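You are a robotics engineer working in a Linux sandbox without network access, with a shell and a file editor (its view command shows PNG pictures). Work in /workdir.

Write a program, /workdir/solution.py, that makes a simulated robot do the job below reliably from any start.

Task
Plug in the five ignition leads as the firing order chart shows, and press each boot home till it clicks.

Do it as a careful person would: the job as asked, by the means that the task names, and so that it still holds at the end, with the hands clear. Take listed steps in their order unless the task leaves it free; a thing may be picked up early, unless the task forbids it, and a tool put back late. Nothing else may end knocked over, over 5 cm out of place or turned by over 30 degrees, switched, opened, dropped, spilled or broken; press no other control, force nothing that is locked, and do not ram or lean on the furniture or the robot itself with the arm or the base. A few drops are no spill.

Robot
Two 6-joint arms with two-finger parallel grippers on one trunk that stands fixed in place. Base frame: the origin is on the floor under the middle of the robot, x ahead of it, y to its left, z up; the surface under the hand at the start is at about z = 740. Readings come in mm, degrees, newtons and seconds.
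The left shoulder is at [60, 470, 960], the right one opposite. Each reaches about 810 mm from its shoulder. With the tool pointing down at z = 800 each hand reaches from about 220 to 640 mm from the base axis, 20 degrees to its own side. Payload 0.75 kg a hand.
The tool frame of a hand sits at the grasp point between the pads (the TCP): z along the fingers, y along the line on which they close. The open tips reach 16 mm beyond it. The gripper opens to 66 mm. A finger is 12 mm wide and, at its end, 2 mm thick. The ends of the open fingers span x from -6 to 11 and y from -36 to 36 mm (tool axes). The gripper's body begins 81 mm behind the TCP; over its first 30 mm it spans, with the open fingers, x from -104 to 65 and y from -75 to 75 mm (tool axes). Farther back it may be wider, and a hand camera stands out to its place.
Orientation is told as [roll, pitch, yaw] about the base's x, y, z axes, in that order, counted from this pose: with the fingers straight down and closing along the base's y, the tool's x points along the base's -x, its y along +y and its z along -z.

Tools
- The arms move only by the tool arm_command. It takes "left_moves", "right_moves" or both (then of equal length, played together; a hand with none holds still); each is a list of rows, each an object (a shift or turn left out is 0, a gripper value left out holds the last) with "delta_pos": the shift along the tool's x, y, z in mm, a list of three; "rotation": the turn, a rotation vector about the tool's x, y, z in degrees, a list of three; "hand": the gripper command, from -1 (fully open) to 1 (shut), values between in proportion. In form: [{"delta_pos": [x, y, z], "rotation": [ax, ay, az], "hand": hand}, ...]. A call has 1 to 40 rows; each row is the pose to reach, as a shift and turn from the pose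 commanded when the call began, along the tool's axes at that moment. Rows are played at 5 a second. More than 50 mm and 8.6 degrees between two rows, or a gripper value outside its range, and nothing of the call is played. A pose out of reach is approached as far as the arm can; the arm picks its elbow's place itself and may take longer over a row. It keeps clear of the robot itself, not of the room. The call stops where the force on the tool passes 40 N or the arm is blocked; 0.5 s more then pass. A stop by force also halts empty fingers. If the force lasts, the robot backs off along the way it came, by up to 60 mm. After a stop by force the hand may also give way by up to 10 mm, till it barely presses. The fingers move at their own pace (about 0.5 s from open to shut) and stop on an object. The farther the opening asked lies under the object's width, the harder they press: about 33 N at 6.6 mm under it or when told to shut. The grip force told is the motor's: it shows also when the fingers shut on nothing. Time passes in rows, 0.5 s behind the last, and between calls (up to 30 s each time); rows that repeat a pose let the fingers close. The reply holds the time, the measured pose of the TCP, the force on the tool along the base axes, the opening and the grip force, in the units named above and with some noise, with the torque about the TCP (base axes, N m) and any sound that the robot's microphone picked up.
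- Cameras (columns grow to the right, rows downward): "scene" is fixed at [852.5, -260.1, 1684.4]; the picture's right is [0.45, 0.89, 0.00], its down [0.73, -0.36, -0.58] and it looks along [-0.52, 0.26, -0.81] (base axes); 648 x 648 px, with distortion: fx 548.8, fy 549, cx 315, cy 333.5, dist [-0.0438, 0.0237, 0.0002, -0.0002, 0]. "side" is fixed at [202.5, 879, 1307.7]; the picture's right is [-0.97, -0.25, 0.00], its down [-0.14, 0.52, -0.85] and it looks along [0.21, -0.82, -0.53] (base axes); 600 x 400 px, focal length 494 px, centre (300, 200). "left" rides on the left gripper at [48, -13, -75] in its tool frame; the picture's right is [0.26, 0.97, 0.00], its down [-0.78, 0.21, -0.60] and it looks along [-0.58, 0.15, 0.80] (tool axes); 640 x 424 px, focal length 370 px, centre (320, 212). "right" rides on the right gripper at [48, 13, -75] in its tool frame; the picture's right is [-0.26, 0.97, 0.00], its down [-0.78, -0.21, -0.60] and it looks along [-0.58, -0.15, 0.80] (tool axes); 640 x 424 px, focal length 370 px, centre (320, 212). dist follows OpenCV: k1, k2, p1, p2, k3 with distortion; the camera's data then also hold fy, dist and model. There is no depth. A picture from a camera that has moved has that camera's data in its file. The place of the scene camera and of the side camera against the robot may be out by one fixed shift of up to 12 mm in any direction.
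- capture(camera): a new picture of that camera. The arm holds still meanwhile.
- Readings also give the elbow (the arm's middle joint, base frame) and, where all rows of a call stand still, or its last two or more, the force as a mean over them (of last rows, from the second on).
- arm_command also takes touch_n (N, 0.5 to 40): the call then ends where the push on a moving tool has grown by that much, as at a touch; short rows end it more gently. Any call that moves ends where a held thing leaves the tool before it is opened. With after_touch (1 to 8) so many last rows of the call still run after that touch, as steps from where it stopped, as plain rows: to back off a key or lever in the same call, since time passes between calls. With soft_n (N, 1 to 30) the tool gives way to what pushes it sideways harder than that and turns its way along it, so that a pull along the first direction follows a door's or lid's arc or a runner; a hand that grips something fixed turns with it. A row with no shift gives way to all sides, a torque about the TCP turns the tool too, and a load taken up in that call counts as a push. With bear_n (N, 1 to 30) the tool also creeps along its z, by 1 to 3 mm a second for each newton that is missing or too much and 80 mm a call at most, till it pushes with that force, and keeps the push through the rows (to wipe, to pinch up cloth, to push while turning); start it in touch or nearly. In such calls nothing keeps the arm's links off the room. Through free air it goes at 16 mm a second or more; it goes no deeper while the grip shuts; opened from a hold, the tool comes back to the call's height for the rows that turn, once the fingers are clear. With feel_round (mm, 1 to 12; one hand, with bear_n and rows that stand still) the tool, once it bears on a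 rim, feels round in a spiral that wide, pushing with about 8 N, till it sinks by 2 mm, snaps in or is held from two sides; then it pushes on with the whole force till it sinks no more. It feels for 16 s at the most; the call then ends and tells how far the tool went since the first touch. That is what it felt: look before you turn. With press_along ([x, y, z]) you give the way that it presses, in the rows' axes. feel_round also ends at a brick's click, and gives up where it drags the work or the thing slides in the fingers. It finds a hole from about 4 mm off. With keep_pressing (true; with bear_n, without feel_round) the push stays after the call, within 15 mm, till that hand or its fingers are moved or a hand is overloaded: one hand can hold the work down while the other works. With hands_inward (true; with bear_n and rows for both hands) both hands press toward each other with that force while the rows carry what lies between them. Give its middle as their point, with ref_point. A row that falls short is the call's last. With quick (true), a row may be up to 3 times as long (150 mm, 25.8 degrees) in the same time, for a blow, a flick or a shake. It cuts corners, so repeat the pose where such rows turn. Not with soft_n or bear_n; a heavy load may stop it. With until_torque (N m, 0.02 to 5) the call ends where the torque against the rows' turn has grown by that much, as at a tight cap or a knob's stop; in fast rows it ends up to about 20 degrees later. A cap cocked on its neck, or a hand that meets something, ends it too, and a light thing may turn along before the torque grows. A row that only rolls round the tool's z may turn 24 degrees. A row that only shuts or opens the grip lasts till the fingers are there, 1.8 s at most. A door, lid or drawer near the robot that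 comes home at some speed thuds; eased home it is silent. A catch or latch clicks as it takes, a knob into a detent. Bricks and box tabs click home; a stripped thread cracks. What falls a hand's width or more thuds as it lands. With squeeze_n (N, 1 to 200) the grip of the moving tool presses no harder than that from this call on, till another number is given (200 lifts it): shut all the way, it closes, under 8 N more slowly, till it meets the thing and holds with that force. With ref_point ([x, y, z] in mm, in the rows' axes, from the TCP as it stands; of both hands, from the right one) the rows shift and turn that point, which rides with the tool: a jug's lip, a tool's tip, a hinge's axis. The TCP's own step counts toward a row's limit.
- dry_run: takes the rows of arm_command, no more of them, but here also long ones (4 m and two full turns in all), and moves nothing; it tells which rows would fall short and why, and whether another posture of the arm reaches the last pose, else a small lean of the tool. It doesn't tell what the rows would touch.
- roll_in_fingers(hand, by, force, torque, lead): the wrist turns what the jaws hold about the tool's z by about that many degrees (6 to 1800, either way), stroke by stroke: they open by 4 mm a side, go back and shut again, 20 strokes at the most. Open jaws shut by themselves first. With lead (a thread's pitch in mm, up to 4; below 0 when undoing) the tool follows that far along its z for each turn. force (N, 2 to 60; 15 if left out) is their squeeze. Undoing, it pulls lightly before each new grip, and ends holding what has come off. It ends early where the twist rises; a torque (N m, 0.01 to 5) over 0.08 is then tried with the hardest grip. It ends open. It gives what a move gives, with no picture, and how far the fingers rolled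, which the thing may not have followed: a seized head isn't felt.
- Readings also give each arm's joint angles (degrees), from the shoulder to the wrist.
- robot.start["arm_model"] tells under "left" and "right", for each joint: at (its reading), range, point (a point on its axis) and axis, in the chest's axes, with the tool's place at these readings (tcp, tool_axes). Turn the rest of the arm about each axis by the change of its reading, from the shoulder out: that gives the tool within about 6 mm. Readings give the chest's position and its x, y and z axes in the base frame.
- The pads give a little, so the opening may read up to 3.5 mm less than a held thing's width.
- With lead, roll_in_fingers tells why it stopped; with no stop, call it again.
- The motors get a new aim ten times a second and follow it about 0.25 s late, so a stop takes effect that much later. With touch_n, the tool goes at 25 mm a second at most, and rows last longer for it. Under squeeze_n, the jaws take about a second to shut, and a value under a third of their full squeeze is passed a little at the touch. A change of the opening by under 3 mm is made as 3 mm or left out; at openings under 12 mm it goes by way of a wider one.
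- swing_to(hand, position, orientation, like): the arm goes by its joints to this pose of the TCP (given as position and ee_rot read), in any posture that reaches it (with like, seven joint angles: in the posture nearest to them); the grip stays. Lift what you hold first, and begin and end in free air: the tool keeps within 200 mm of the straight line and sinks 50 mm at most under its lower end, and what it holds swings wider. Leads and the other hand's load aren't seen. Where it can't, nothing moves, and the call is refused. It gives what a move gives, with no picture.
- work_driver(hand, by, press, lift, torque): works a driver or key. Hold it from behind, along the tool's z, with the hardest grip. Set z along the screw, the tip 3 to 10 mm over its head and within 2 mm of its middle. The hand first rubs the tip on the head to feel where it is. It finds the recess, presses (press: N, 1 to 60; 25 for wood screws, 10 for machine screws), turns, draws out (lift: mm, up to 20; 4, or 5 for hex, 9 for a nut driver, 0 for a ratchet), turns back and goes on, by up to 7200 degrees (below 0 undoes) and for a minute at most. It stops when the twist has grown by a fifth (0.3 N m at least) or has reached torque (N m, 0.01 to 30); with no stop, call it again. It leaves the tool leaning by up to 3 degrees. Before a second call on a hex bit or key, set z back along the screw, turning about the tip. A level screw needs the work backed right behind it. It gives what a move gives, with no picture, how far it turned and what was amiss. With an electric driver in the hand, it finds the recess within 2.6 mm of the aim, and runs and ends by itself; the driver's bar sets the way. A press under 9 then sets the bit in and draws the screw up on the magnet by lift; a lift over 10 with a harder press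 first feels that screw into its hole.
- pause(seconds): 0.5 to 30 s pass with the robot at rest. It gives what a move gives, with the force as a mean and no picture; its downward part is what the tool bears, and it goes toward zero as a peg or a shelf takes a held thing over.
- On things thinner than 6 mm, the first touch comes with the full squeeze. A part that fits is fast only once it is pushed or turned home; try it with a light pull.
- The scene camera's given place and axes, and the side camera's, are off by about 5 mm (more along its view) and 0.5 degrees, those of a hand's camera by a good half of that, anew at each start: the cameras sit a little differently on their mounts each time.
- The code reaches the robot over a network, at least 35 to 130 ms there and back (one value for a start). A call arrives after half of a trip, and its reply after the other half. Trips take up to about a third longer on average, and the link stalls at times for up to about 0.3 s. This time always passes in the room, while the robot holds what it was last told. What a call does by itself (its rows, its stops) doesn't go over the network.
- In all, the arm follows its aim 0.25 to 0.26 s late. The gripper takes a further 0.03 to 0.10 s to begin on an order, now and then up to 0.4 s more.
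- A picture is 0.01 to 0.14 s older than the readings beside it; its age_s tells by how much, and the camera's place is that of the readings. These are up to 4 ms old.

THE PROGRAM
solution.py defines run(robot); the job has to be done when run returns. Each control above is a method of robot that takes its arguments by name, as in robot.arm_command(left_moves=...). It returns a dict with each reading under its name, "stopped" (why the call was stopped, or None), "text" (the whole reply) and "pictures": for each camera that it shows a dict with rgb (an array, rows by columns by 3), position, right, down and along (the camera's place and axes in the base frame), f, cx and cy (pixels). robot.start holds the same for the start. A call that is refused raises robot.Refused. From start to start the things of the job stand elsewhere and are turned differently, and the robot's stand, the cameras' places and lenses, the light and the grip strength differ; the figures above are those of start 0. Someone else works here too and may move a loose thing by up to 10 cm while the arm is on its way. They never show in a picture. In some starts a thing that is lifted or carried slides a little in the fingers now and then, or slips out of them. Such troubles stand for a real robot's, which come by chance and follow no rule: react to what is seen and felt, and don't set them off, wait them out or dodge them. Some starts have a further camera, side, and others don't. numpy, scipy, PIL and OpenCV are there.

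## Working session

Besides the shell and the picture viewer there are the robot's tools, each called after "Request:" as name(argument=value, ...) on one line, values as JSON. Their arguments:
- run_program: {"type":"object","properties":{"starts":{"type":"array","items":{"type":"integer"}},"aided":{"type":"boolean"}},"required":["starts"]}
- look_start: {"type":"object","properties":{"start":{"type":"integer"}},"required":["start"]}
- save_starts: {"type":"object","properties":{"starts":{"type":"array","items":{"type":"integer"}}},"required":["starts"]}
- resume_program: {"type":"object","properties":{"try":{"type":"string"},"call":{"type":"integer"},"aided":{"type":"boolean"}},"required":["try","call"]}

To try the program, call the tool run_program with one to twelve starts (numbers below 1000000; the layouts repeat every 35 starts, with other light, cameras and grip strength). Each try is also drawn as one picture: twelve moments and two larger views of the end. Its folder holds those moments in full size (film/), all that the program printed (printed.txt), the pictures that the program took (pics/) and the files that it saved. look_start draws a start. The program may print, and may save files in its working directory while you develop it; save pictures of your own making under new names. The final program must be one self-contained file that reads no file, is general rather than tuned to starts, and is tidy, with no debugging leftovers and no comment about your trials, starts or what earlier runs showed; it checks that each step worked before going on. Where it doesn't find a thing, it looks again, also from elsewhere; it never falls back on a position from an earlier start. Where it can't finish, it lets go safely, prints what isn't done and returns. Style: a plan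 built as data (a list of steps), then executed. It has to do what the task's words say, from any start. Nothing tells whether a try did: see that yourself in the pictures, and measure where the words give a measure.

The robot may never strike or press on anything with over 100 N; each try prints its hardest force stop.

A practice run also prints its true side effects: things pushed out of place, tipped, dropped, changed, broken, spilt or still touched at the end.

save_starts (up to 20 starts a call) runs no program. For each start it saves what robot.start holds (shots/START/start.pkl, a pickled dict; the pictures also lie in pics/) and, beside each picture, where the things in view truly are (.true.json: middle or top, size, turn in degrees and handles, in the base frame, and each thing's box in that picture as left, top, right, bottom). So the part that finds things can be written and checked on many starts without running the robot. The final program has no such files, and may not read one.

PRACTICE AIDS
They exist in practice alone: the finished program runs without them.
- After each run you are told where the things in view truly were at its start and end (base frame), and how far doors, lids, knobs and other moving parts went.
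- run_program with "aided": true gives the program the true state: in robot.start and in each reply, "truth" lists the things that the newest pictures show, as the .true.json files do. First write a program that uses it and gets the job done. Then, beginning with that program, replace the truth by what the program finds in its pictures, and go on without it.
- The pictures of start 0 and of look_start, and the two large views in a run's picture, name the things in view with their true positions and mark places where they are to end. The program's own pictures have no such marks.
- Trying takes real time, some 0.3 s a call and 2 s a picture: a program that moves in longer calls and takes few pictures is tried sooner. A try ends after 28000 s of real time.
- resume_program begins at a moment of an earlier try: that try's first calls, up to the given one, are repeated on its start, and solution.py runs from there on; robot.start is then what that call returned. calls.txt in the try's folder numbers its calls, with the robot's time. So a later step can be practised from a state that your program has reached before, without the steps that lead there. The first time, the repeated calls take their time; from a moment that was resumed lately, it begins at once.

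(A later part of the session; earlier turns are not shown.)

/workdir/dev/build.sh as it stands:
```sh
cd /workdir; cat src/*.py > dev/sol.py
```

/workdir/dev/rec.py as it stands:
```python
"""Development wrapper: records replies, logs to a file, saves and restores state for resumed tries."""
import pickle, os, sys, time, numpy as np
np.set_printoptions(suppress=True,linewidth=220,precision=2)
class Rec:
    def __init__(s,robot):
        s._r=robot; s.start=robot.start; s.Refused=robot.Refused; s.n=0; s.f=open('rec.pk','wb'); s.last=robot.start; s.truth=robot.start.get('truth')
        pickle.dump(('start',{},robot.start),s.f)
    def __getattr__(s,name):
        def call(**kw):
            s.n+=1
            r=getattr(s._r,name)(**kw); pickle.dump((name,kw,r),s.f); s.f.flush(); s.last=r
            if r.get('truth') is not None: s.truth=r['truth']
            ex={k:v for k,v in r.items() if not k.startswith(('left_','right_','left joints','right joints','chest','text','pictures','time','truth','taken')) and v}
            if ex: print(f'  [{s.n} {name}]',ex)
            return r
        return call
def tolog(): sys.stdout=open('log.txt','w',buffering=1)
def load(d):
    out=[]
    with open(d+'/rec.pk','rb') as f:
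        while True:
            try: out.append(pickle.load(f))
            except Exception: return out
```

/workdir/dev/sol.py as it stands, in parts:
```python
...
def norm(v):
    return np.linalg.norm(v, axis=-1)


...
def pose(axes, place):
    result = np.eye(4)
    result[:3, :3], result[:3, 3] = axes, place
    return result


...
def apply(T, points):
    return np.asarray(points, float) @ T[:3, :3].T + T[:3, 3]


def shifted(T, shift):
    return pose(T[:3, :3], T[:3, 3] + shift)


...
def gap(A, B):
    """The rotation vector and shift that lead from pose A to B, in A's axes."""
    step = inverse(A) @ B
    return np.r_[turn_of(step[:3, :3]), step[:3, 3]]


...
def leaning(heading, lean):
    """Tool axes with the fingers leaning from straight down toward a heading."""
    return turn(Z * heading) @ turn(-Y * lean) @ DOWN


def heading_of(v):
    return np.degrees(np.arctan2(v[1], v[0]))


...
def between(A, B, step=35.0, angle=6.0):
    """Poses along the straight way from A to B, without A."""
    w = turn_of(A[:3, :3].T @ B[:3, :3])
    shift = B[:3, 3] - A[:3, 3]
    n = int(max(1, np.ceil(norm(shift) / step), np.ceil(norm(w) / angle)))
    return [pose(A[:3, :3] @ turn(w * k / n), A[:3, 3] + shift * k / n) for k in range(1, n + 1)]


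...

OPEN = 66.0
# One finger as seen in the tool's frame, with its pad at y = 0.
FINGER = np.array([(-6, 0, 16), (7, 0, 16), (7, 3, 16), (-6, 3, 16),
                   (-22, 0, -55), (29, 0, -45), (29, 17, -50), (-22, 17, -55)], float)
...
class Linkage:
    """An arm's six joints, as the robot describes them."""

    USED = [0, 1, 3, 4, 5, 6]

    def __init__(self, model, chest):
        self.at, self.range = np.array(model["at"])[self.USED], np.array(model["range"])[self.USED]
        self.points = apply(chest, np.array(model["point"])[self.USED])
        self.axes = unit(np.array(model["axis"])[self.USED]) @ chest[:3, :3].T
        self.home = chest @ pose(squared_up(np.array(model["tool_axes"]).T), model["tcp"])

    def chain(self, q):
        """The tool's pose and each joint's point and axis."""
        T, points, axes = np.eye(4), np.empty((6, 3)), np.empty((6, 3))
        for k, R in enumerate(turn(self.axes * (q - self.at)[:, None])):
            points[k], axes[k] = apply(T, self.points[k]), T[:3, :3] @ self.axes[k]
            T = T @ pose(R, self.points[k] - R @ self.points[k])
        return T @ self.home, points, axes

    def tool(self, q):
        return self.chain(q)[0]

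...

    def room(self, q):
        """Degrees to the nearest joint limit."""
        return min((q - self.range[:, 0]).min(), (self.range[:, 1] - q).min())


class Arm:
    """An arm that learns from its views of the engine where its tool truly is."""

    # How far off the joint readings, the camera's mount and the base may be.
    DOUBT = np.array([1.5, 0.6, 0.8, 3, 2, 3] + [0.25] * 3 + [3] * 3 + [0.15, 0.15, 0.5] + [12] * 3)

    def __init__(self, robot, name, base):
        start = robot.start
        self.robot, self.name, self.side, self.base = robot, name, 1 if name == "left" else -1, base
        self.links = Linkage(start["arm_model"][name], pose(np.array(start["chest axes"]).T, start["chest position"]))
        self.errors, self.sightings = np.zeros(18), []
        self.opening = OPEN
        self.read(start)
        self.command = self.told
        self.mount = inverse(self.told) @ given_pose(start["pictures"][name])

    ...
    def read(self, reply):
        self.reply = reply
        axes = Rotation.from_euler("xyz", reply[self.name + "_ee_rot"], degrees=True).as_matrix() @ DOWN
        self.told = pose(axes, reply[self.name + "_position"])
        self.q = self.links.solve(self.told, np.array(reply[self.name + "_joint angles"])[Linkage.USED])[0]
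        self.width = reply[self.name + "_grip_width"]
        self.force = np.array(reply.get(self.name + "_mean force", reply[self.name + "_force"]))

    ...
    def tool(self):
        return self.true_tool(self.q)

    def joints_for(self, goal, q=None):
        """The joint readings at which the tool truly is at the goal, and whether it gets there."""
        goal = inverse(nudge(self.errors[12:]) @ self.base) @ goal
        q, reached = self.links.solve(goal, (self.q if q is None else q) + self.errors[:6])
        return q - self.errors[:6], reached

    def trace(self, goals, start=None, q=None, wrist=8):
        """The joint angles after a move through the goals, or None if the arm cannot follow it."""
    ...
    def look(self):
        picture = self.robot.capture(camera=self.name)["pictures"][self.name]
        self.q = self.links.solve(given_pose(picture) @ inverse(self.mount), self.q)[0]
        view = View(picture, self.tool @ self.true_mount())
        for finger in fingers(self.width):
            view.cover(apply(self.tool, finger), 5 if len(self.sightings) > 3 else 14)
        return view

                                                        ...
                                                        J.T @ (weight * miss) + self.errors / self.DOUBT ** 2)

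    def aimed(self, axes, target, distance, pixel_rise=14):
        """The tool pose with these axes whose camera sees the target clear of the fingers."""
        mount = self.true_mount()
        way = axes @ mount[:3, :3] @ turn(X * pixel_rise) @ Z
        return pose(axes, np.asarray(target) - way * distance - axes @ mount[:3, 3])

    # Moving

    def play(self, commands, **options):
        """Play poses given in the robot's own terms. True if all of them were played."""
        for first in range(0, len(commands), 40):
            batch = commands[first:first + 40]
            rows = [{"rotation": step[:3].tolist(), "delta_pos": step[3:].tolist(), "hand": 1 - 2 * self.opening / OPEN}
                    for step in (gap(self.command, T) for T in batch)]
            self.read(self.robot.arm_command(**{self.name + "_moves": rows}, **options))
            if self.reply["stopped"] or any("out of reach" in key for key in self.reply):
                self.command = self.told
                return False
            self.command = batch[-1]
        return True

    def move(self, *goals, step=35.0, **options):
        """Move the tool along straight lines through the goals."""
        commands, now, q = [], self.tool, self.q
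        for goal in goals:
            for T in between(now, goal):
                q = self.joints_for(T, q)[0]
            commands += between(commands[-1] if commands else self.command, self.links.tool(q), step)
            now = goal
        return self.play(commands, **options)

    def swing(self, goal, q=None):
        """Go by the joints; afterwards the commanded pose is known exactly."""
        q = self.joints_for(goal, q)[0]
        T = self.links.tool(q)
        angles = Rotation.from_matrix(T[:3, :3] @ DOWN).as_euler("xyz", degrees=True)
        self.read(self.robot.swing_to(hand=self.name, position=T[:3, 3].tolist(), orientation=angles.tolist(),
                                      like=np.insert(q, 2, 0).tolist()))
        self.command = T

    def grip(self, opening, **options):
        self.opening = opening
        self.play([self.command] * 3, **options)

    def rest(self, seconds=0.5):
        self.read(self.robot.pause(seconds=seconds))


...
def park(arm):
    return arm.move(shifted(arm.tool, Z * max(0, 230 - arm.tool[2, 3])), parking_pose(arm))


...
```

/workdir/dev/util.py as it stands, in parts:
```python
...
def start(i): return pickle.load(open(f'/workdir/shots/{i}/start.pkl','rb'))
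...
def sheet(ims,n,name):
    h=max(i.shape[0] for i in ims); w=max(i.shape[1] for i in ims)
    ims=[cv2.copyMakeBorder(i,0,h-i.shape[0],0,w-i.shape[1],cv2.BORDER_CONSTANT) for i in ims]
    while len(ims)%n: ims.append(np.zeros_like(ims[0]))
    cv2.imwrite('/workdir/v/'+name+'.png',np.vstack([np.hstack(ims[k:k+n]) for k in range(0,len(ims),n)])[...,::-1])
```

Request:
run_program(starts=[0,1,5,20])

```text
start 0: the program crashed; ended at 247 s after 125 calls; force stops 0; side effects: none; picture: runs/007_start0/film.png
truly, at the start (base frame, mm): red ignition lead middle [517.0, 479.0, 744.0]; red short boot middle [402.0, 426.0, 748.0], turned 126.0 degrees; red long boot middle [423.0, 377.0, 749.0], turned 126.0 degrees; red ignition lead middle [437.0, 321.0, 744.0]; red short boot middle [319.0, 277.0, 748.0], turned 122.0 degrees; red long boot middle [337.0, 226.0, 749.0], turned 122.0 degrees; red ignition lead middle [495.0, -293.0, 744.0]; red short boot middle [395.0, -216.0, 748.0], turned 65.0 degrees; red long boot middle [362.0, -258.0, 749.0], turned 65.0 degrees; red ignition lead middle [371.0, -294.0, 746.0]; red short boot middle [243.0, -269.0, 748.0], turned 113.0 degrees; red long boot middle [253.0, -321.0, 749.0], turned 113.0 degrees; black ignition lead middle [228.0, 72.0, 744.0]; black short boot middle [225.0, 229.0, 748.0], turned 1.0 degrees; black short boot middle [231.0, -85.0, 748.0], turned -179.0 degrees
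truly, at the end (base frame, mm): red ignition lead middle [517.0, 479.0, 744.0]; red short boot middle [402.0, 426.0, 748.0], turned 126.0 degrees; red long boot middle [423.0, 377.0, 749.0], turned 126.0 degrees; red ignition lead middle [437.0, 321.0, 744.0]; red short boot middle [319.0, 277.0, 748.0], turned 122.0 degrees; red long boot middle [337.0, 226.0, 749.0], turned 122.0 degrees; red ignition lead middle [495.0, -293.0, 744.0]; red short boot middle [395.0, -216.0, 748.0], turned 65.0 degrees; red long boot middle [362.0, -258.0, 749.0], turned 65.0 degrees; red ignition lead middle [371.0, -294.0, 746.0]; red short boot middle [243.0, -269.0, 748.0], turned 113.0 degrees; red long boot middle [253.0, -321.0, 749.0], turned 113.0 degrees; black ignition lead middle [228.0, 72.0, 744.0]; black short boot middle [225.0, 229.0, 748.0], turned 1.0 degrees; black short boot middle [231.0, -85.0, 748.0], turned -179.0 degrees
Traceback (most recent call last):
  File "solution.py", line 18, in run
    a.play([a.links.tool(qc+(qn-qc)*t) for t in (.25,.5,.75,.9,1)]); qc=qn
    ~~~~~~^^^^^^^^^^^^^^^^^^^^^^^^^^^^^^^^^^^^^^^^^^^^^^^^^^^^^^^^^
  File "/workdir/dev/sol.py", line 555, in play
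    self.read(self.robot.arm_command(**{self.name + "_moves": rows}, **options))
              ~~~~~~~~~~~~~~~~~~~~~~^^^^^^^^^^^^^^^^^^^^^^^^^^^^^^^^^^^^^^^^^^^
  File "/workdir/dev/rec.py", line 11, in call
    r=getattr(s._r,name)(**kw); pickle.dump((name,kw,r),s.f); s.f.flush(); s.last=r
Refused: row 1 steps farther than a row can; nothing moved

start 1: the program crashed; ended at 68 s after 34 calls; force stops 0; side effects: none; picture: runs/007_start1/film.png
truly, at the start (base frame, mm): red ignition lead middle [538.0, 335.0, 744.0]; red short boot middle [432.0, 405.0, 748.0], turned 68.0 degrees; red long boot middle [402.0, 362.0, 749.0], turned 68.0 degrees; red ignition lead middle [540.0, 184.0, 744.0]; red short boot middle [423.0, 228.0, 748.0], turned 79.0 degrees; red long boot middle [401.0, 180.0, 749.0], turned 78.0 degrees; red ignition lead middle [476.0, -374.0, 744.0]; red short boot middle [373.0, -300.0, 748.0], turned 66.0 degrees; red long boot middle [341.0, -343.0, 749.0], turned 65.0 degrees; red ignition lead middle [439.0, -453.0, 744.0]; red short boot middle [324.0, -401.0, 748.0], turned 77.0 degrees; red long boot middle [301.0, -449.0, 749.0], turned 77.0 degrees; black ignition lead middle [295.0, -60.0, 744.0]; black short boot middle [271.0, 96.0, 748.0], turned 9.0 degrees; black short boot middle [319.0, -215.0, 748.0], turned -172.0 degrees; firing order chart middle [731.0, -121.0, 873.0], turned -92.0 degrees
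truly, at the end (base frame, mm): red ignition lead middle [538.0, 335.0, 744.0]; red short boot middle [432.0, 405.0, 748.0], turned 68.0 degrees; red long boot middle [402.0, 362.0, 749.0], turned 68.0 degrees; red ignition lead middle [540.0, 184.0, 744.0]; red short boot middle [423.0, 228.0, 748.0], turned 79.0 degrees; red long boot middle [401.0, 180.0, 749.0], turned 78.0 degrees; red ignition lead middle [476.0, -374.0, 744.0]; red short boot middle [373.0, -300.0, 748.0], turned 66.0 degrees; red long boot middle [341.0, -343.0, 749.0], turned 65.0 degrees; red ignition lead middle [439.0, -453.0, 744.0]; red short boot middle [324.0, -401.0, 748.0], turned 77.0 degrees; red long boot middle [301.0, -449.0, 749.0], turned 77.0 degrees; black ignition lead middle [295.0, -60.0, 744.0]; black short boot middle [271.0, 96.0, 748.0], turned 9.0 degrees; black short boot middle [319.0, -215.0, 748.0], turned -172.0 degrees
Traceback (most recent call last):
  File "solution.py", line 18, in run
    a.play([a.links.tool(qc+(qn-qc)*t) for t in (.25,.5,.75,.9,1)]); qc=qn
    ~~~~~~^^^^^^^^^^^^^^^^^^^^^^^^^^^^^^^^^^^^^^^^^^^^^^^^^^^^^^^^^
  File "/workdir/dev/sol.py", line 555, in play
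    self.read(self.robot.arm_command(**{self.name + "_moves": rows}, **options))
              ~~~~~~~~~~~~~~~~~~~~~~^^^^^^^^^^^^^^^^^^^^^^^^^^^^^^^^^^^^^^^^^^^
  File "/workdir/dev/rec.py", line 11, in call
    r=getattr(s._r,name)(**kw); pickle.dump((name,kw,r),s.f); s.f.flush(); s.last=r
Refused: row 1 steps farther than a row can; nothing moved

start 5: the program ran to its end; ended at 240 s after 124 calls; force stops 0; side effects: none; picture: runs/007_start5/film.png
truly, at the start (base frame, mm): red ignition lead middle [460.0, 531.0, 744.0]; red short boot middle [336.0, 559.0, 748.0], turned 89.0 degrees; red long boot middle [323.0, 508.0, 749.0], turned 88.0 degrees; red ignition lead middle [462.0, 437.0, 744.0]; red short boot middle [339.0, 405.0, 748.0], turned 116.0 degrees; red long boot middle [351.0, 353.0, 749.0], turned 116.0 degrees; red ignition lead middle [458.0, -146.0, 744.0]; red short boot middle [337.0, -108.0, 748.0], turned 84.0 degrees; red long boot middle [320.0, -158.0, 749.0], turned 84.0 degrees; red ignition lead middle [463.0, -299.0, 744.0]; red short boot middle [352.0, -237.0, 748.0], turned 72.0 degrees; red long boot middle [325.0, -283.0, 749.0], turned 72.0 degrees; black ignition lead middle [291.0, 130.0, 744.0]; black short boot middle [275.0, 286.0, 748.0], turned 6.0 degrees; black short boot middle [306.0, -26.0, 748.0], turned -174.0 degrees; firing order chart middle [691.0, 216.0, 873.0], turned -85.0 degrees
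truly, at the end (base frame, mm): red ignition lead middle [460.0, 531.0, 744.0]; red short boot middle [336.0, 559.0, 748.0], turned 89.0 degrees; red long boot middle [323.0, 508.0, 749.0], turned 88.0 degrees; red ignition lead middle [462.0, 437.0, 744.0]; red short boot middle [339.0, 405.0, 748.0], turned 116.0 degrees; red long boot middle [351.0, 353.0, 749.0], turned 116.0 degrees; red ignition lead middle [458.0, -146.0, 744.0]; red short boot middle [337.0, -108.0, 748.0], turned 84.0 degrees; red long boot middle [320.0, -158.0, 749.0], turned 84.0 degrees; red ignition lead middle [463.0, -299.0, 744.0]; red short boot middle [352.0, -237.0, 748.0], turned 72.0 degrees; red long boot middle [325.0, -283.0, 749.0], turned 72.0 degrees; black ignition lead middle [291.0, 130.0, 744.0]; black short boot middle [275.0, 286.0, 748.0], turned 6.0 degrees; black short boot middle [306.0, -26.0, 748.0], turned -174.0 degrees

start 20: the program crashed; ended at 240 s after 125 calls; force stops 0; side effects: none; picture: runs/007_start20/film.png
truly, at the start (base frame, mm): red ignition lead middle [465.0, 444.0, 744.0]; red short boot middle [338.0, 436.0, 748.0], turned 105.0 degrees; red long boot middle [340.0, 383.0, 749.0], turned 105.0 degrees; red ignition lead middle [349.0, 299.0, 744.0]; red short boot middle [250.0, 373.0, 748.0], turned 60.0 degrees; red long boot middle [213.0, 334.0, 749.0], turned 60.0 degrees; red ignition lead middle [447.0, -185.0, 745.0]; red short boot middle [322.0, -159.0, 748.0], turned 91.0 degrees; red long boot middle [312.0, -217.0, 750.0], turned 82.0 degrees; red ignition lead middle [371.0, -256.0, 746.0]; red short boot middle [251.0, -294.0, 748.0], turned 120.0 degrees; red long boot middle [266.0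, -345.0, 749.0], turned 119.0 degrees; black ignition lead middle [239.0, -45.0, 744.0]; black short boot middle [262.0, 110.0, 748.0], turned -8.0 degrees; black short boot middle [216.0, -201.0, 748.0], turned 171.0 degrees; firing order chart middle [614.0, 75.0, 873.0], turned -91.0 degrees
truly, at the end (base frame, mm): red ignition lead middle [465.0, 444.0, 744.0]; red short boot middle [338.0, 436.0, 748.0], turned 105.0 degrees; red long boot middle [340.0, 383.0, 749.0], turned 105.0 degrees; red ignition lead middle [349.0, 299.0, 744.0]; red short boot middle [250.0, 373.0, 748.0], turned 60.0 degrees; red long boot middle [213.0, 334.0, 749.0], turned 60.0 degrees; red ignition lead middle [447.0, -185.0, 745.0]; red short boot middle [322.0, -159.0, 748.0], turned 91.0 degrees; red long boot middle [312.0, -217.0, 750.0], turned 82.0 degrees; red ignition lead middle [371.0, -256.0, 746.0]; red short boot middle [251.0, -294.0, 748.0], turned 120.0 degrees; red long boot middle [266.0, -345.0, 749.0], turned 119.0 degrees; black ignition lead middle [239.0, -45.0, 744.0]; black short boot middle [262.0, 110.0, 748.0], turned -8.0 degrees; black short boot middle [216.0, -201.0, 748.0], turned 171.0 degrees
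Traceback (most recent call last):
  File "solution.py", line 18, in run
    a.play([a.links.tool(qc+(qn-qc)*t) for t in (.25,.5,.75,.9,1)]); qc=qn
    ~~~~~~^^^^^^^^^^^^^^^^^^^^^^^^^^^^^^^^^^^^^^^^^^^^^^^^^^^^^^^^^
  File "/workdir/dev/sol.py", line 555, in play
    self.read(self.robot.arm_command(**{self.name + "_moves": rows}, **options))
              ~~~~~~~~~~~~~~~~~~~~~~^^^^^^^^^^^^^^^^^^^^^^^^^^^^^^^^^^^^^^^^^^^
  File "/workdir/dev/rec.py", line 11, in call
    r=getattr(s._r,name)(**kw); pickle.dump((name,kw,r),s.f); s.f.flush(); s.last=r
Refused: row 1 steps farther than a row can; nothing moved
```

```bash
cd /workdir/dev; cat > fr.py <<'E'
import sys,re; sys.path.insert(0,'/workdir/dev')
from sol import *
import rec
def weight(L,q):
    T,P,A=L.chain(q)
    C=[(P[1]*.3+P[2]*.7,.8,1),((P[2]+P[3])/2,.32,2),((P[3]+P[4])/2,.41,3),((P[4]+P[5])/2,.12,4),(T[:3,3]+T[:3,:3]@[-12,0,-100],.62,5)]
    return np.array([sum(np.cross(c-P[j],[0,0,-9.81e-3*m])@A[j] for c,m,l in C if l>=j) for j in range(6)])
for st in (0,1,5,20):
    d=f'/workdir/runs/007_start{st}'; s0=rec.load(d)[0][2]
    for h in('left','right'):
        L=Linkage(s0['arm_model'][h],pose(np.array(s0['chest axes']).T,s0['chest position']))
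        D=np.array([[float(x) for x in re.findall(r'-?\d+\.?\d*',l)] for l in open(d+'/log.txt') if l.startswith(h)]).reshape(-1,4,6)
        if len(D)<10: continue
        G=np.array([weight(L,q) for q in D[:,0]]); print(st,h,len(D))
        for j in range(6):
            s=D[:,1,j]; A=np.c_[G[:,j],s,s*np.abs(G[:,j])]; y=D[:,2,j]
            c=np.linalg.lstsq(A,y,rcond=1e-5)[0]; m=np.abs(D[:,3]-D[:,2]).sum(1)>0
            print('  ',j,c.round(3),'res',(y-A@c).std().round(2),'G',G[:,j].min().round(1),G[:,j].max().round(1),'creep',((D[m,2,j]-D[m,3,j])*s[m]).mean().round(2))
E
python3 fr.py; head -20 /workdir/runs/007_start5/log.txt
```

```text
0 left 42
   0 [0.   0.28 0.  ] res 0.08 G 0.0 0.0 creep 0.03
   1 [-0.15  0.09  0.09] res 0.1 G 3.3 8.4 creep 0.05
   2 [-0.17  0.67 -0.07] res 0.15 G 1.9 3.8 creep 0.12
   3 [-0.62  0.1   0.27] res 0.14 G -0.5 0.4 creep 0.05
   4 [-0.42  0.14  0.07] res 0.13 G -0.4 0.2 creep 0.06
   5 [-0.66  0.31 -2.76] res 0.18 G -0.0 0.0 creep 0.01
0 right 30
   0 [0.   0.26 0.  ] res 0.08 G 0.0 0.0 creep 0.07
   1 [-0.16 -0.31  0.14] res 0.11 G 6.0 9.1 creep 0.06
   2 [-0.15  0.4   0.03] res 0.22 G 2.0 3.9 creep 0.09
   3 [-0.87  0.17 -0.13] res 0.12 G -0.4 0.4 creep 0.03
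   4 [-0.46  0.28 -0.32] res 0.15 G -0.4 0.3 creep 0.03
   5 [ -3.97   0.35 -28.12] res 0.18 G -0.0 0.0 creep 0.03
1 left 18
   0 [0.   0.24 0.  ] res 0.06 G 0.0 0.0 creep 0.02
   1 [-0.12  1.96 -0.18] res 0.62 G 6.5 9.7 creep 0.02
   2 [-0.42  1.61 -0.44] res 1.55 G 2.1 3.8 creep 0.16
   3 [-0.49  0.09 -0.09] res 0.23 G -0.5 0.4 creep 0.01
   4 [ 0.74  0.14 -0.43] res 0.65 G -0.4 0.3 creep 0.01
   5 [ 43.31   0.34 -50.22] res 0.52 G -0.0 0.0 creep 0.05
5 left 42
   0 [0.   0.37 0.  ] res 0.08 G 0.0 0.0 creep 0.06
   1 [-0.16  0.1   0.1 ] res 0.1 G 2.2 7.6 creep 0.06
   2 [-0.16  0.4   0.03] res 0.13 G 1.7 3.6 creep 0.12
   3 [-0.5   0.11  0.23] res 0.16 G -0.5 0.3 creep 0.03
   4 [-0.4   0.15 -0.06] res 0.12 G -0.4 0.1 creep 0.04
   5 [-2.54  0.2  18.9 ] res 0.23 G -0.0 0.0 creep 0.0
5 right 30
   0 [0.   0.33 0.  ] res 0.09 G 0.0 0.0 creep 0.03
   1 [-0.15  0.19  0.08] res 0.11 G 5.8 9.3 creep 0.06
   2 [-0.19  0.53 -0.03] res 0.19 G 2.2 3.8 creep 0.11
   3 [-0.66  0.14  0.06] res 0.1 G -0.3 0.5 creep -0.0
   4 [-0.55  0.11  0.12] res 0.17 G -0.4 0.2 creep 0.07
   5 [3.5  0.35 1.71] res 0.16 G -0.0 0.0 creep 0.02
20 left 42
   0 [0.   0.33 0.  ] res 0.31 G 0.0 0.0 creep 0.04
   1 [-0.13  0.07  0.1 ] res 0.39 G 1.7 7.1 creep 0.04
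   2 [-0.13  0.46 -0.  ] res 0.38 G 1.5 3.6 creep 0.07
   3 [-0.89  0.16 -0.04] res 0.35 G -0.5 0.4 creep 0.03
   4 [-0.54  0.14  0.36] res 0.26 G -0.4 0.1 creep 0.03
   5 [  5.31   0.41 -15.83] res 0.35 G -0.0 0.0 creep 0.02
20 right 30
   0 [0.  0.3 0. ] res 0.06 G 0.0 0.0 creep 0.02
   1 [-0.15  0.13  0.08] res 0.1 G 5.3 8.7 creep 0.06
   2 [-0.2   0.34  0.04] res 0.15 G 1.8 3.9 creep 0.1
   3 [-0.72  0.16 -0.06] res 0.12 G -0.4 0.5 creep 0.01
   4 [-0.49  0.06  0.22] res 0.16 G -0.4 0.2 creep -0.01
   5 [  5.45   0.34 -17.74] res 0.15 G -0.0 0.0 creep 0.05
[-389.93 -169.84 -740.  ]
left [ 57.   4. 123. -63.  30.  81.] [ 1  1  1 -1 -1 -1] [ 0.38 -0.22 -0.14  0.22 -0.07 -0.64] [ 0.38 -0.22 -0.14  0.22 -0.07 -0.64]
left [ 55.   2. 121. -60.  33.  84.] [-1 -1 -1  1  1  1] [-0.36 -1.39 -1.19  0.17  0.31  0.07] [-0.36 -1.39 -1.19  0.17  0.31  0.07]
left [ 52.  -1. 118. -56.  36.  86.] [-1 -1 -1  1  1  1] [-0.16 -1.39 -1.06 -0.47  0.2   0.52] [-0.16 -1.39 -1.06 -0.47  0.2   0.52]
left [ 54.   1. 120. -59.  33.  84.] [ 1  1  1 -1 -1 -1] [ 0.39 -0.35  0.04 -0.44 -0.14  0.09] [ 0.39 -0.35  0.04 -0.44 -0.14  0.09]
left [ 57.   4. 124. -57.  36.  87.] [1 1 1 1 1 1] [ 0.35 -0.3  -0.21  0.28  0.17 -0.33] [ 0.33 -0.31 -0.39  0.51  0.29 -0.47]
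left [ 55.   2. 121. -59.  33.  83.] [-1 -1 -1 -1 -1 -1] [-0.31 -1.46 -0.77 -0.8  -0.25  0.54] [-0.25 -1.46 -0.66 -0.78 -0.22  0.55]
left [ 22.  29.  82.  55.  66. -96.] [ 1  1 -1  1  1 -1] [ 0.37 -0.35 -1.25  0.48  0.35 -0.13] [ 0.37 -0.35 -1.25  0.48  0.35 -0.13]
left [ 19.  28.  84.  52.  63. -93.] [-1 -1  1 -1 -1  1] [-0.28 -2.03  0.03  0.04 -0.17  0.32] [-0.28 -2.03  0.03  0.04 -0.17  0.32]
left [ 16.  29.  88.  49.  66. -90.] [-1  1  1 -1  1  1] [-0.37 -0.38 -0.28  0.03  0.31  0.3 ] [-0.37 -0.38 -0.28  0.03  0.31  0.3 ]
left [ 19.  27.  85.  52.  63. -93.] [ 1 -1 -1  1 -1 -1] [ 0.43 -1.87 -1.16  0.38 -0.01 -0.18] [ 0.43 -1.87 -1.16  0.38 -0.01 -0.18]
left [ 22.  24.  82.  55.  60. -90.] [ 1 -1 -1  1 -1  1] [ 0.36 -1.87 -1.14  0.45 -0.21  0.19] [ 0.33 -1.81 -1.04  0.41 -0.14  0.2 ]
left [ 19.  26.  85.  52.  63. -93.] [-1  1  1 -1  1 -1] [-0.18 -0.44 -0.16 -0.11  0.05  0.22] [-0.2  -0.38 -0.34 -0.05  0.1   0.13]
left [ -3.  18. 116.  -3.  80.  -2.] [-1 -1 -1 -1 -1 -1] [-0.37 -1.44 -0.75 -0.18  0.07 -0.63] [-0.37 -1.44 -0.75 -0.18  0.07 -0.63]
left [ -0.  19. 118.  -0.  82.  -0.] [1 1 1 1 1 1] [ 0.35 -0.25  0.08  0.    0.36  0.12] [ 0.35 -0.25  0.08  0.    0.36  0.12]
left [ -3.  18. 116.   3.  86.   3.] [-1 -1 -1  1  1  1] [-0.4  -1.48 -0.75  0.1   0.21  0.28] [-0.4  -1.48 -0.75  0.1   0.21  0.28]
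left [ -0.  19. 118.   0.  83.   0.] [ 1  1  1 -1 -1 -1] [ 0.42 -0.25  0.16 -0.28 -0.   -0.17] [ 0.42 -0.25  0.16 -0.28 -0.   -0.17]
left [ -3.  22. 121.  -3.  80.   3.] [-1  1  1 -1 -1  1] [-0.41 -0.26  0.09 -0.06  0.12  0.41] [-0.35 -0.3   0.03 -0.09  0.12  0.39]
left [ -0.  21. 119.  -0.  83.   0.] [ 1 -1 -1  1  1 -1] [ 0.47 -1.39 -0.68  0.05  0.17 -0.17] [ 0.39 -1.42 -0.47 -0.    0.09 -0.23]
left [  3.  44.  77.  16. 101.  21.] [ 1  1 -1  1  1  1] [ 0.36 -0.29 -1.02  0.14  0.39  0.34] [ 0.36 -0.29 -1.02  0.14  0.39  0.34]
```

```bash
cd /workdir; python3 - <<'E'
s=open('src/d_arm.py').read()
s=s.replace('''    def room(self, q):
        """Degrees to the nearest joint limit."""
        return min((q - self.range[:, 0]).min(), (self.range[:, 1] - q).min())
''','''    def room(self, q):
        """Degrees to the nearest joint limit."""
        return min((q - self.range[:, 0]).min(), (self.range[:, 1] - q).min())

    def lead(self, q, way, push):
        """How far the soft joints' commands must lead to bear the arm, move it this way and push so."""
        T, points, axes = self.chain(q)
        middles = np.array([points[0], 0.3 * points[1] + 0.7 * points[2], *(points[2:5] + points[3:]) / 2,
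                            apply(T, [-12, 0, -100])])

        def torques(places, forces):
            return np.einsum("jkd,jd->jk", np.cross(places - points[:, None], forces), axes) / 1000

        weight = np.triu(torques(middles, np.outer(self.MASSES, 9.81 * Z))).sum(1)
        pushing = torques(apply(T, push[0])[None], T[:3, :3] @ push[1])[:, 0]
        friction = self.FRICTION + [0, 0.09 * abs(weight[1] + pushing[1]), 0, 0, 0, 0]
        return self.GIVE * (weight + pushing) + way * friction
''')
s=s.replace('''    USED = [0, 1, 3, 4, 5, 6]
''','''    USED = [0, 1, 3, 4, 5, 6]
    MASSES = np.array([0, 0.8, 0.32, 0.41, 0.12, 0.62])  # kg
    GIVE = np.array([0.4, 0.15, 0.17, 0.65, 0.47, 1.0])  # degrees per N m
    FRICTION = np.array([0.29, 0.1, 0.45, 0.13, 0.13, 0.3])  # degrees
''')
a=s.index('    # Moving'); b=s.index('    def swing')
s=s[:a]+'''    # Moving

    def play(self, commands, **options):
        """Play poses given in the robot's own terms. True if all of them were played."""
        commands = [T for A, B in zip([self.command] + commands, commands) for T in between(A, B, 49, 8.4)]
        for first in range(0, len(commands), 40):
            batch = commands[first:first + 40]
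            rows = [{"rotation": step[:3].tolist(), "delta_pos": step[3:].tolist(), "hand": 1 - 2 * self.opening / OPEN}
                    for step in (gap(self.command, T) for T in batch)]
            self.read(self.robot.arm_command(**{self.name + "_moves": rows}, **options))
            if self.reply["stopped"] or any("out of reach" in key for key in self.reply):
                self.command = self.told
                return False
            self.command = batch[-1]
        return True

    def command_for(self, q, way=0, push=NO_PUSH):
        """What to command so that the joints, moving this way (-1 to 1 each), come to q."""
        trim = self.trim[0] * (1 - way) / 2 + self.trim[1] * (1 + way) / 2
        return self.links.tool(q + self.links.lead(q, way, push) + trim)

    def move(self, *goals, step=33.0, **options):
        """Move the tool along straight lines through the goals and let it stand there."""
        path, now = [self.q], self.tool
        for goal in goals:
            for T in between(now, goal, step, step / 5.5):
                path.append(self.joints_for(T, path[-1])[0])
            now = goal
        if len(path) > 3:
            path[-1:] = [path[-1] + share * (path[-2] - path[-1]) for share in (0.4, 0.1, 0)]
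        ways = np.clip(np.diff(path, axis=0) / 0.04, -1, 1)
        self.way, self.aim = ways[-1], path[-1]
        commands = [self.command_for(q, way) for q, way in zip(path[1:], ways)]
        return self.play(commands + [commands[-1]] * 2 + [self.command_for(path[-1])], **options)

    def settle(self, goal, within=0.6, point=(0, 0, 0)):
        """Move to the goal and correct what friction leaves, until this point of the tool is there."""
        for _ in range(6):
            if not self.move(goal):
                return False
            if norm(apply(self.tool, point) - apply(goal, point)) < within:
                break
            miss = np.clip(self.aim - self.q, -0.4, 0.4)
            self.trim = np.clip(self.trim + 0.8 * miss * [self.way < -0.5, self.way > 0.5], -0.5, 0.5)
        return True

'''+s[b:]
s=s.replace('''        self.opening = OPEN
        self.read(start)''','''        self.opening = OPEN
        self.trim = np.zeros((2, 6))
        self.read(start)''')
s=s.replace('''OPEN = 66.0
''','''OPEN = 66.0
NO_PUSH = (np.zeros(3), np.zeros(3))  # a point and a force in the tool's frame
''')
open('src/d_arm.py','w').write(s)
E
sh dev/build.sh; cd dev; python3 - <<'E'
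from sol import *
from util import *
np.set_printoptions(suppress=True,precision=2)
s0=start(0); L=Linkage(s0['arm_model']['left'],pose(np.array(s0['chest axes']).T,s0['chest position']))
import time; t=time.time()
for q in ([57,4,123,-63,30,81],[22,29,82,55,66,-96],[3,44,77,16,101,21]):
    print(L.lead(np.array(q,float),0,NO_PUSH),L.lead(np.array(q,float),1,NO_PUSH),L.lead(np.array(q,float),0,(np.zeros(3),np.array([0,0,20.]))))
print(time.time()-t, L.range)
E
```

```text
[ 0.   -0.72 -0.55 -0.17 -0.01  0.01] [ 0.29 -0.19 -0.1  -0.04  0.12  0.31] [-1.14  0.14 -0.32 -0.17 -0.01  0.01]
[ 0.   -1.1  -0.58  0.33  0.04 -0.  ] [ 0.29 -0.34 -0.13  0.46  0.17  0.3 ] [ 2.86 -0.12 -0.05  0.33  0.04 -0.  ]
[ 0.   -1.14 -0.44  0.09  0.19  0.  ] [ 0.29 -0.36  0.01  0.22  0.32  0.3 ] [ 1.1  -0.1   0.52  0.09  0.18  0.  ]
0.0025682449340820312 [[-175.  175.]
 [-104.   70.]
 [   2.  178.]
 [-175.  175.]
 [-105.  126.]
 [-175.  175.]]
```

```bash
cd /workdir; cat >> dev/rec.py <<'E'
def save_state(arms,extra=None,name='state.pk'):
    pickle.dump(([dict(a.__dict__,robot=None) for a in arms],extra),open(name,'wb'))
def load_state(path,robot,cls):
    S=pickle.load(open(path,'rb'))
    D,extra=S if isinstance(S,tuple) else (S,None)
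    arms=[]
    for d in D:
        a=cls.__new__(cls); a.trim=np.zeros((2,6)); a.__dict__.update(d); a.robot=robot; arms.append(a)
    return arms,extra
E
cat > solution.py <<'E'
import sys; sys.path.insert(0,'/workdir/dev')
from sol import *
import rec,pickle
def run(robot):
    rec.tolog(); robot=rec.Rec(robot)
    (L,R),_=rec.load_state('/workdir/runs/006_start0/state.pk',robot,Arm)
    off=np.array([-402,-63,-740.]); V=[]
    def shot(a,tag):
        v=a.look(); V.append((tag,a.name,v.rgb,v.pose,a.tool,a.width)); print(tag,len(V)-1)
    for a,boots in ((L,[((319,277,748),122),((337,226,749),122),((225,229,748),181)]),(R,[((362,-258,749),65),((231,-85,748),1)])):
        for p in ((-40,250),(-40,380)):
            G=a.aimed(leaning(0,20),[p[0]+50,p[1]*a.side-60*(a.side<0),0],330)
            print(G[:3,3],a.trace([G])); a.move(G); shot(a,'survey')
        for c,yaw in boots:
            c=off+c; d=np.array([np.sin(np.radians(yaw)),-np.cos(np.radians(yaw)),0])*-1
            A=leaning(heading_of(-d),-42)
            for back,up in((60,60),(25,30)):
                G=pose(A,c-A[:,2]*back+Z*up)
                if a.trace([G]) is None: print('no',c,back); continue
                if back==60: a.move(shifted(a.tool,Z*60),shifted(G,Z*60))
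                n=robot.n; a.settle(G); print('settle',robot.n-n,gap(G,a.tool),a.trim.ravel()); shot(a,'near')
        park(a)
    pickle.dump(V,open('V.pk','wb'))
E
```

```text
(no output)
```

Request:
resume_program(try="006_start0", call=42)

```text
start 0: the program ran to its end; ended at 150 s after 57 calls; force stops 0; side effects: none; picture: runs/008_start0/film.png
truly, at the start (base frame, mm): red ignition lead middle [517.0, 479.0, 744.0]; red short boot middle [402.0, 426.0, 748.0], turned 126.0 degrees; red long boot middle [423.0, 377.0, 749.0], turned 126.0 degrees; red ignition lead middle [437.0, 321.0, 744.0]; red short boot middle [319.0, 277.0, 748.0], turned 122.0 degrees; red long boot middle [337.0, 226.0, 749.0], turned 122.0 degrees; red ignition lead middle [495.0, -293.0, 744.0]; red short boot middle [395.0, -216.0, 748.0], turned 65.0 degrees; red long boot middle [362.0, -258.0, 749.0], turned 65.0 degrees; red ignition lead middle [371.0, -294.0, 746.0]; red short boot middle [243.0, -269.0, 748.0], turned 113.0 degrees; red long boot middle [253.0, -321.0, 749.0], turned 113.0 degrees; black ignition lead middle [228.0, 72.0, 744.0]; black short boot middle [225.0, 229.0, 748.0], turned 1.0 degrees; black short boot middle [231.0, -85.0, 748.0], turned -179.0 degrees
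truly, at the end (base frame, mm): red ignition lead middle [517.0, 479.0, 744.0]; red short boot middle [402.0, 426.0, 748.0], turned 126.0 degrees; red long boot middle [423.0, 377.0, 749.0], turned 126.0 degrees; red ignition lead middle [437.0, 321.0, 744.0]; red short boot middle [319.0, 277.0, 748.0], turned 122.0 degrees; red long boot middle [337.0, 226.0, 749.0], turned 122.0 degrees; red ignition lead middle [495.0, -293.0, 744.0]; red short boot middle [395.0, -216.0, 748.0], turned 65.0 degrees; red long boot middle [362.0, -258.0, 749.0], turned 65.0 degrees; red ignition lead middle [371.0, -294.0, 746.0]; red short boot middle [243.0, -269.0, 748.0], turned 113.0 degrees; red long boot middle [253.0, -321.0, 749.0], turned 113.0 degrees; black ignition lead middle [228.0, 72.0, 744.0]; black short boot middle [225.0, 229.0, 748.0], turned 1.0 degrees; black short boot middle [231.0, -85.0, 748.0], turned -179.0 degrees
```

```bash
cd /workdir; cat runs/008_start0/log.txt; cd dev; python3 -c "
from util import *
V=pickle.load(open('/workdir/runs/008_start0/V.pk','rb'))
sheet([V[i][2] for i in (0,1,2,3,5,7)],2,'a')"
```

```text
[-132.49  232.48  191.97] [ 52.69 -17.3  137.08 -22.65  50.62  61.61]
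survey 0
[-132.49  362.48  191.97] [ 19.83 -35.21 149.58 -10.71  48.07  21.59]
survey 1
settle 2 [-0.09 -0.01  0.03  0.32  0.49 -0.01] [ 0.    0.    0.    0.    0.05  0.    0.    0.14 -0.25  0.08  0.    0.  ]
near 2
settle 6 [ 0.1  -0.06  0.11 -0.24 -0.66 -0.08] [-0.13  0.09  0.    0.05  0.27 -0.01 -0.17 -0.1  -0.09  0.06 -0.28 -0.08]
near 3
settle 6 [-0.05 -0.09  0.15  0.13 -0.87 -0.41] [-0.04  0.05  0.15  0.02  0.02 -0.01 -0.05  0.01  0.2   0.16 -0.28  0.05]
near 4
settle 5 [-0.    0.05  0.09  0.1  -0.34 -0.08] [-0.07  0.05 -0.06  0.04  0.12  0.14 -0.15 -0.02 -0.09  0.04 -0.02 -0.05]
near 5
settle 2 [-0.13  0.12  0.06 -0.08  0.26  0.2 ] [ 0.04  0.05 -0.06  0.04  0.15 -0.02 -0.15  0.04 -0.11  0.16 -0.02 -0.05]
near 6
  [34 arm_command] {'left hand out of reach, approached as far as the arm can': "row 1 (row 1: the arm would meet the robot's body; short by 20.0 mm and 0.0 degrees)"}
settle 1 [ -0.02   0.15  -0.04  16.47  -0.36 -46.16] [ 0.04  0.05 -0.06  0.04  0.15 -0.02 -0.15  0.04 -0.11  0.16 -0.02 -0.05]
near 7
[-135.91 -287.69  192.87] [ 62.01  -6.79 126.82 -27.13  53.43  76.01]
survey 8
[-135.91 -417.69  192.87] [ 41.44 -27.15 144.72 -22.11  49.53  52.82]
survey 9
settle 4 [-0.07  0.05 -0.11  0.17  0.22  0.35] [-0.    0.05 -0.01  0.09  0.21 -0.11  0.   -0.05 -0.04  0.12 -0.2  -0.17]
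near 10
settle 2 [ 0.08  0.12 -0.23 -0.21 -0.09  0.32] [-0.    0.05 -0.01  0.09  0.13  0.09 -0.08 -0.16  0.04  0.12 -0.2  -0.17]
near 11
settle 3 [-0.02  0.1   0.07  0.01 -0.09  0.46] [-0.    0.05 -0.01  0.09  0.17  0.05 -0.   -0.05  0.03  0.31 -0.13 -0.17]
near 12
  [55 arm_command] {'right hand out of reach, approached as far as the arm can': "row 1 (row 1: the arm would meet the robot's body; short by 20.0 mm and 0.0 degrees)"}
settle 1 [ -0.02  -0.14   0.45  14.87  -0.46 -48.49] [-0.    0.05 -0.01  0.09  0.17  0.05 -0.   -0.05  0.03  0.31 -0.13 -0.17]
near 13
```

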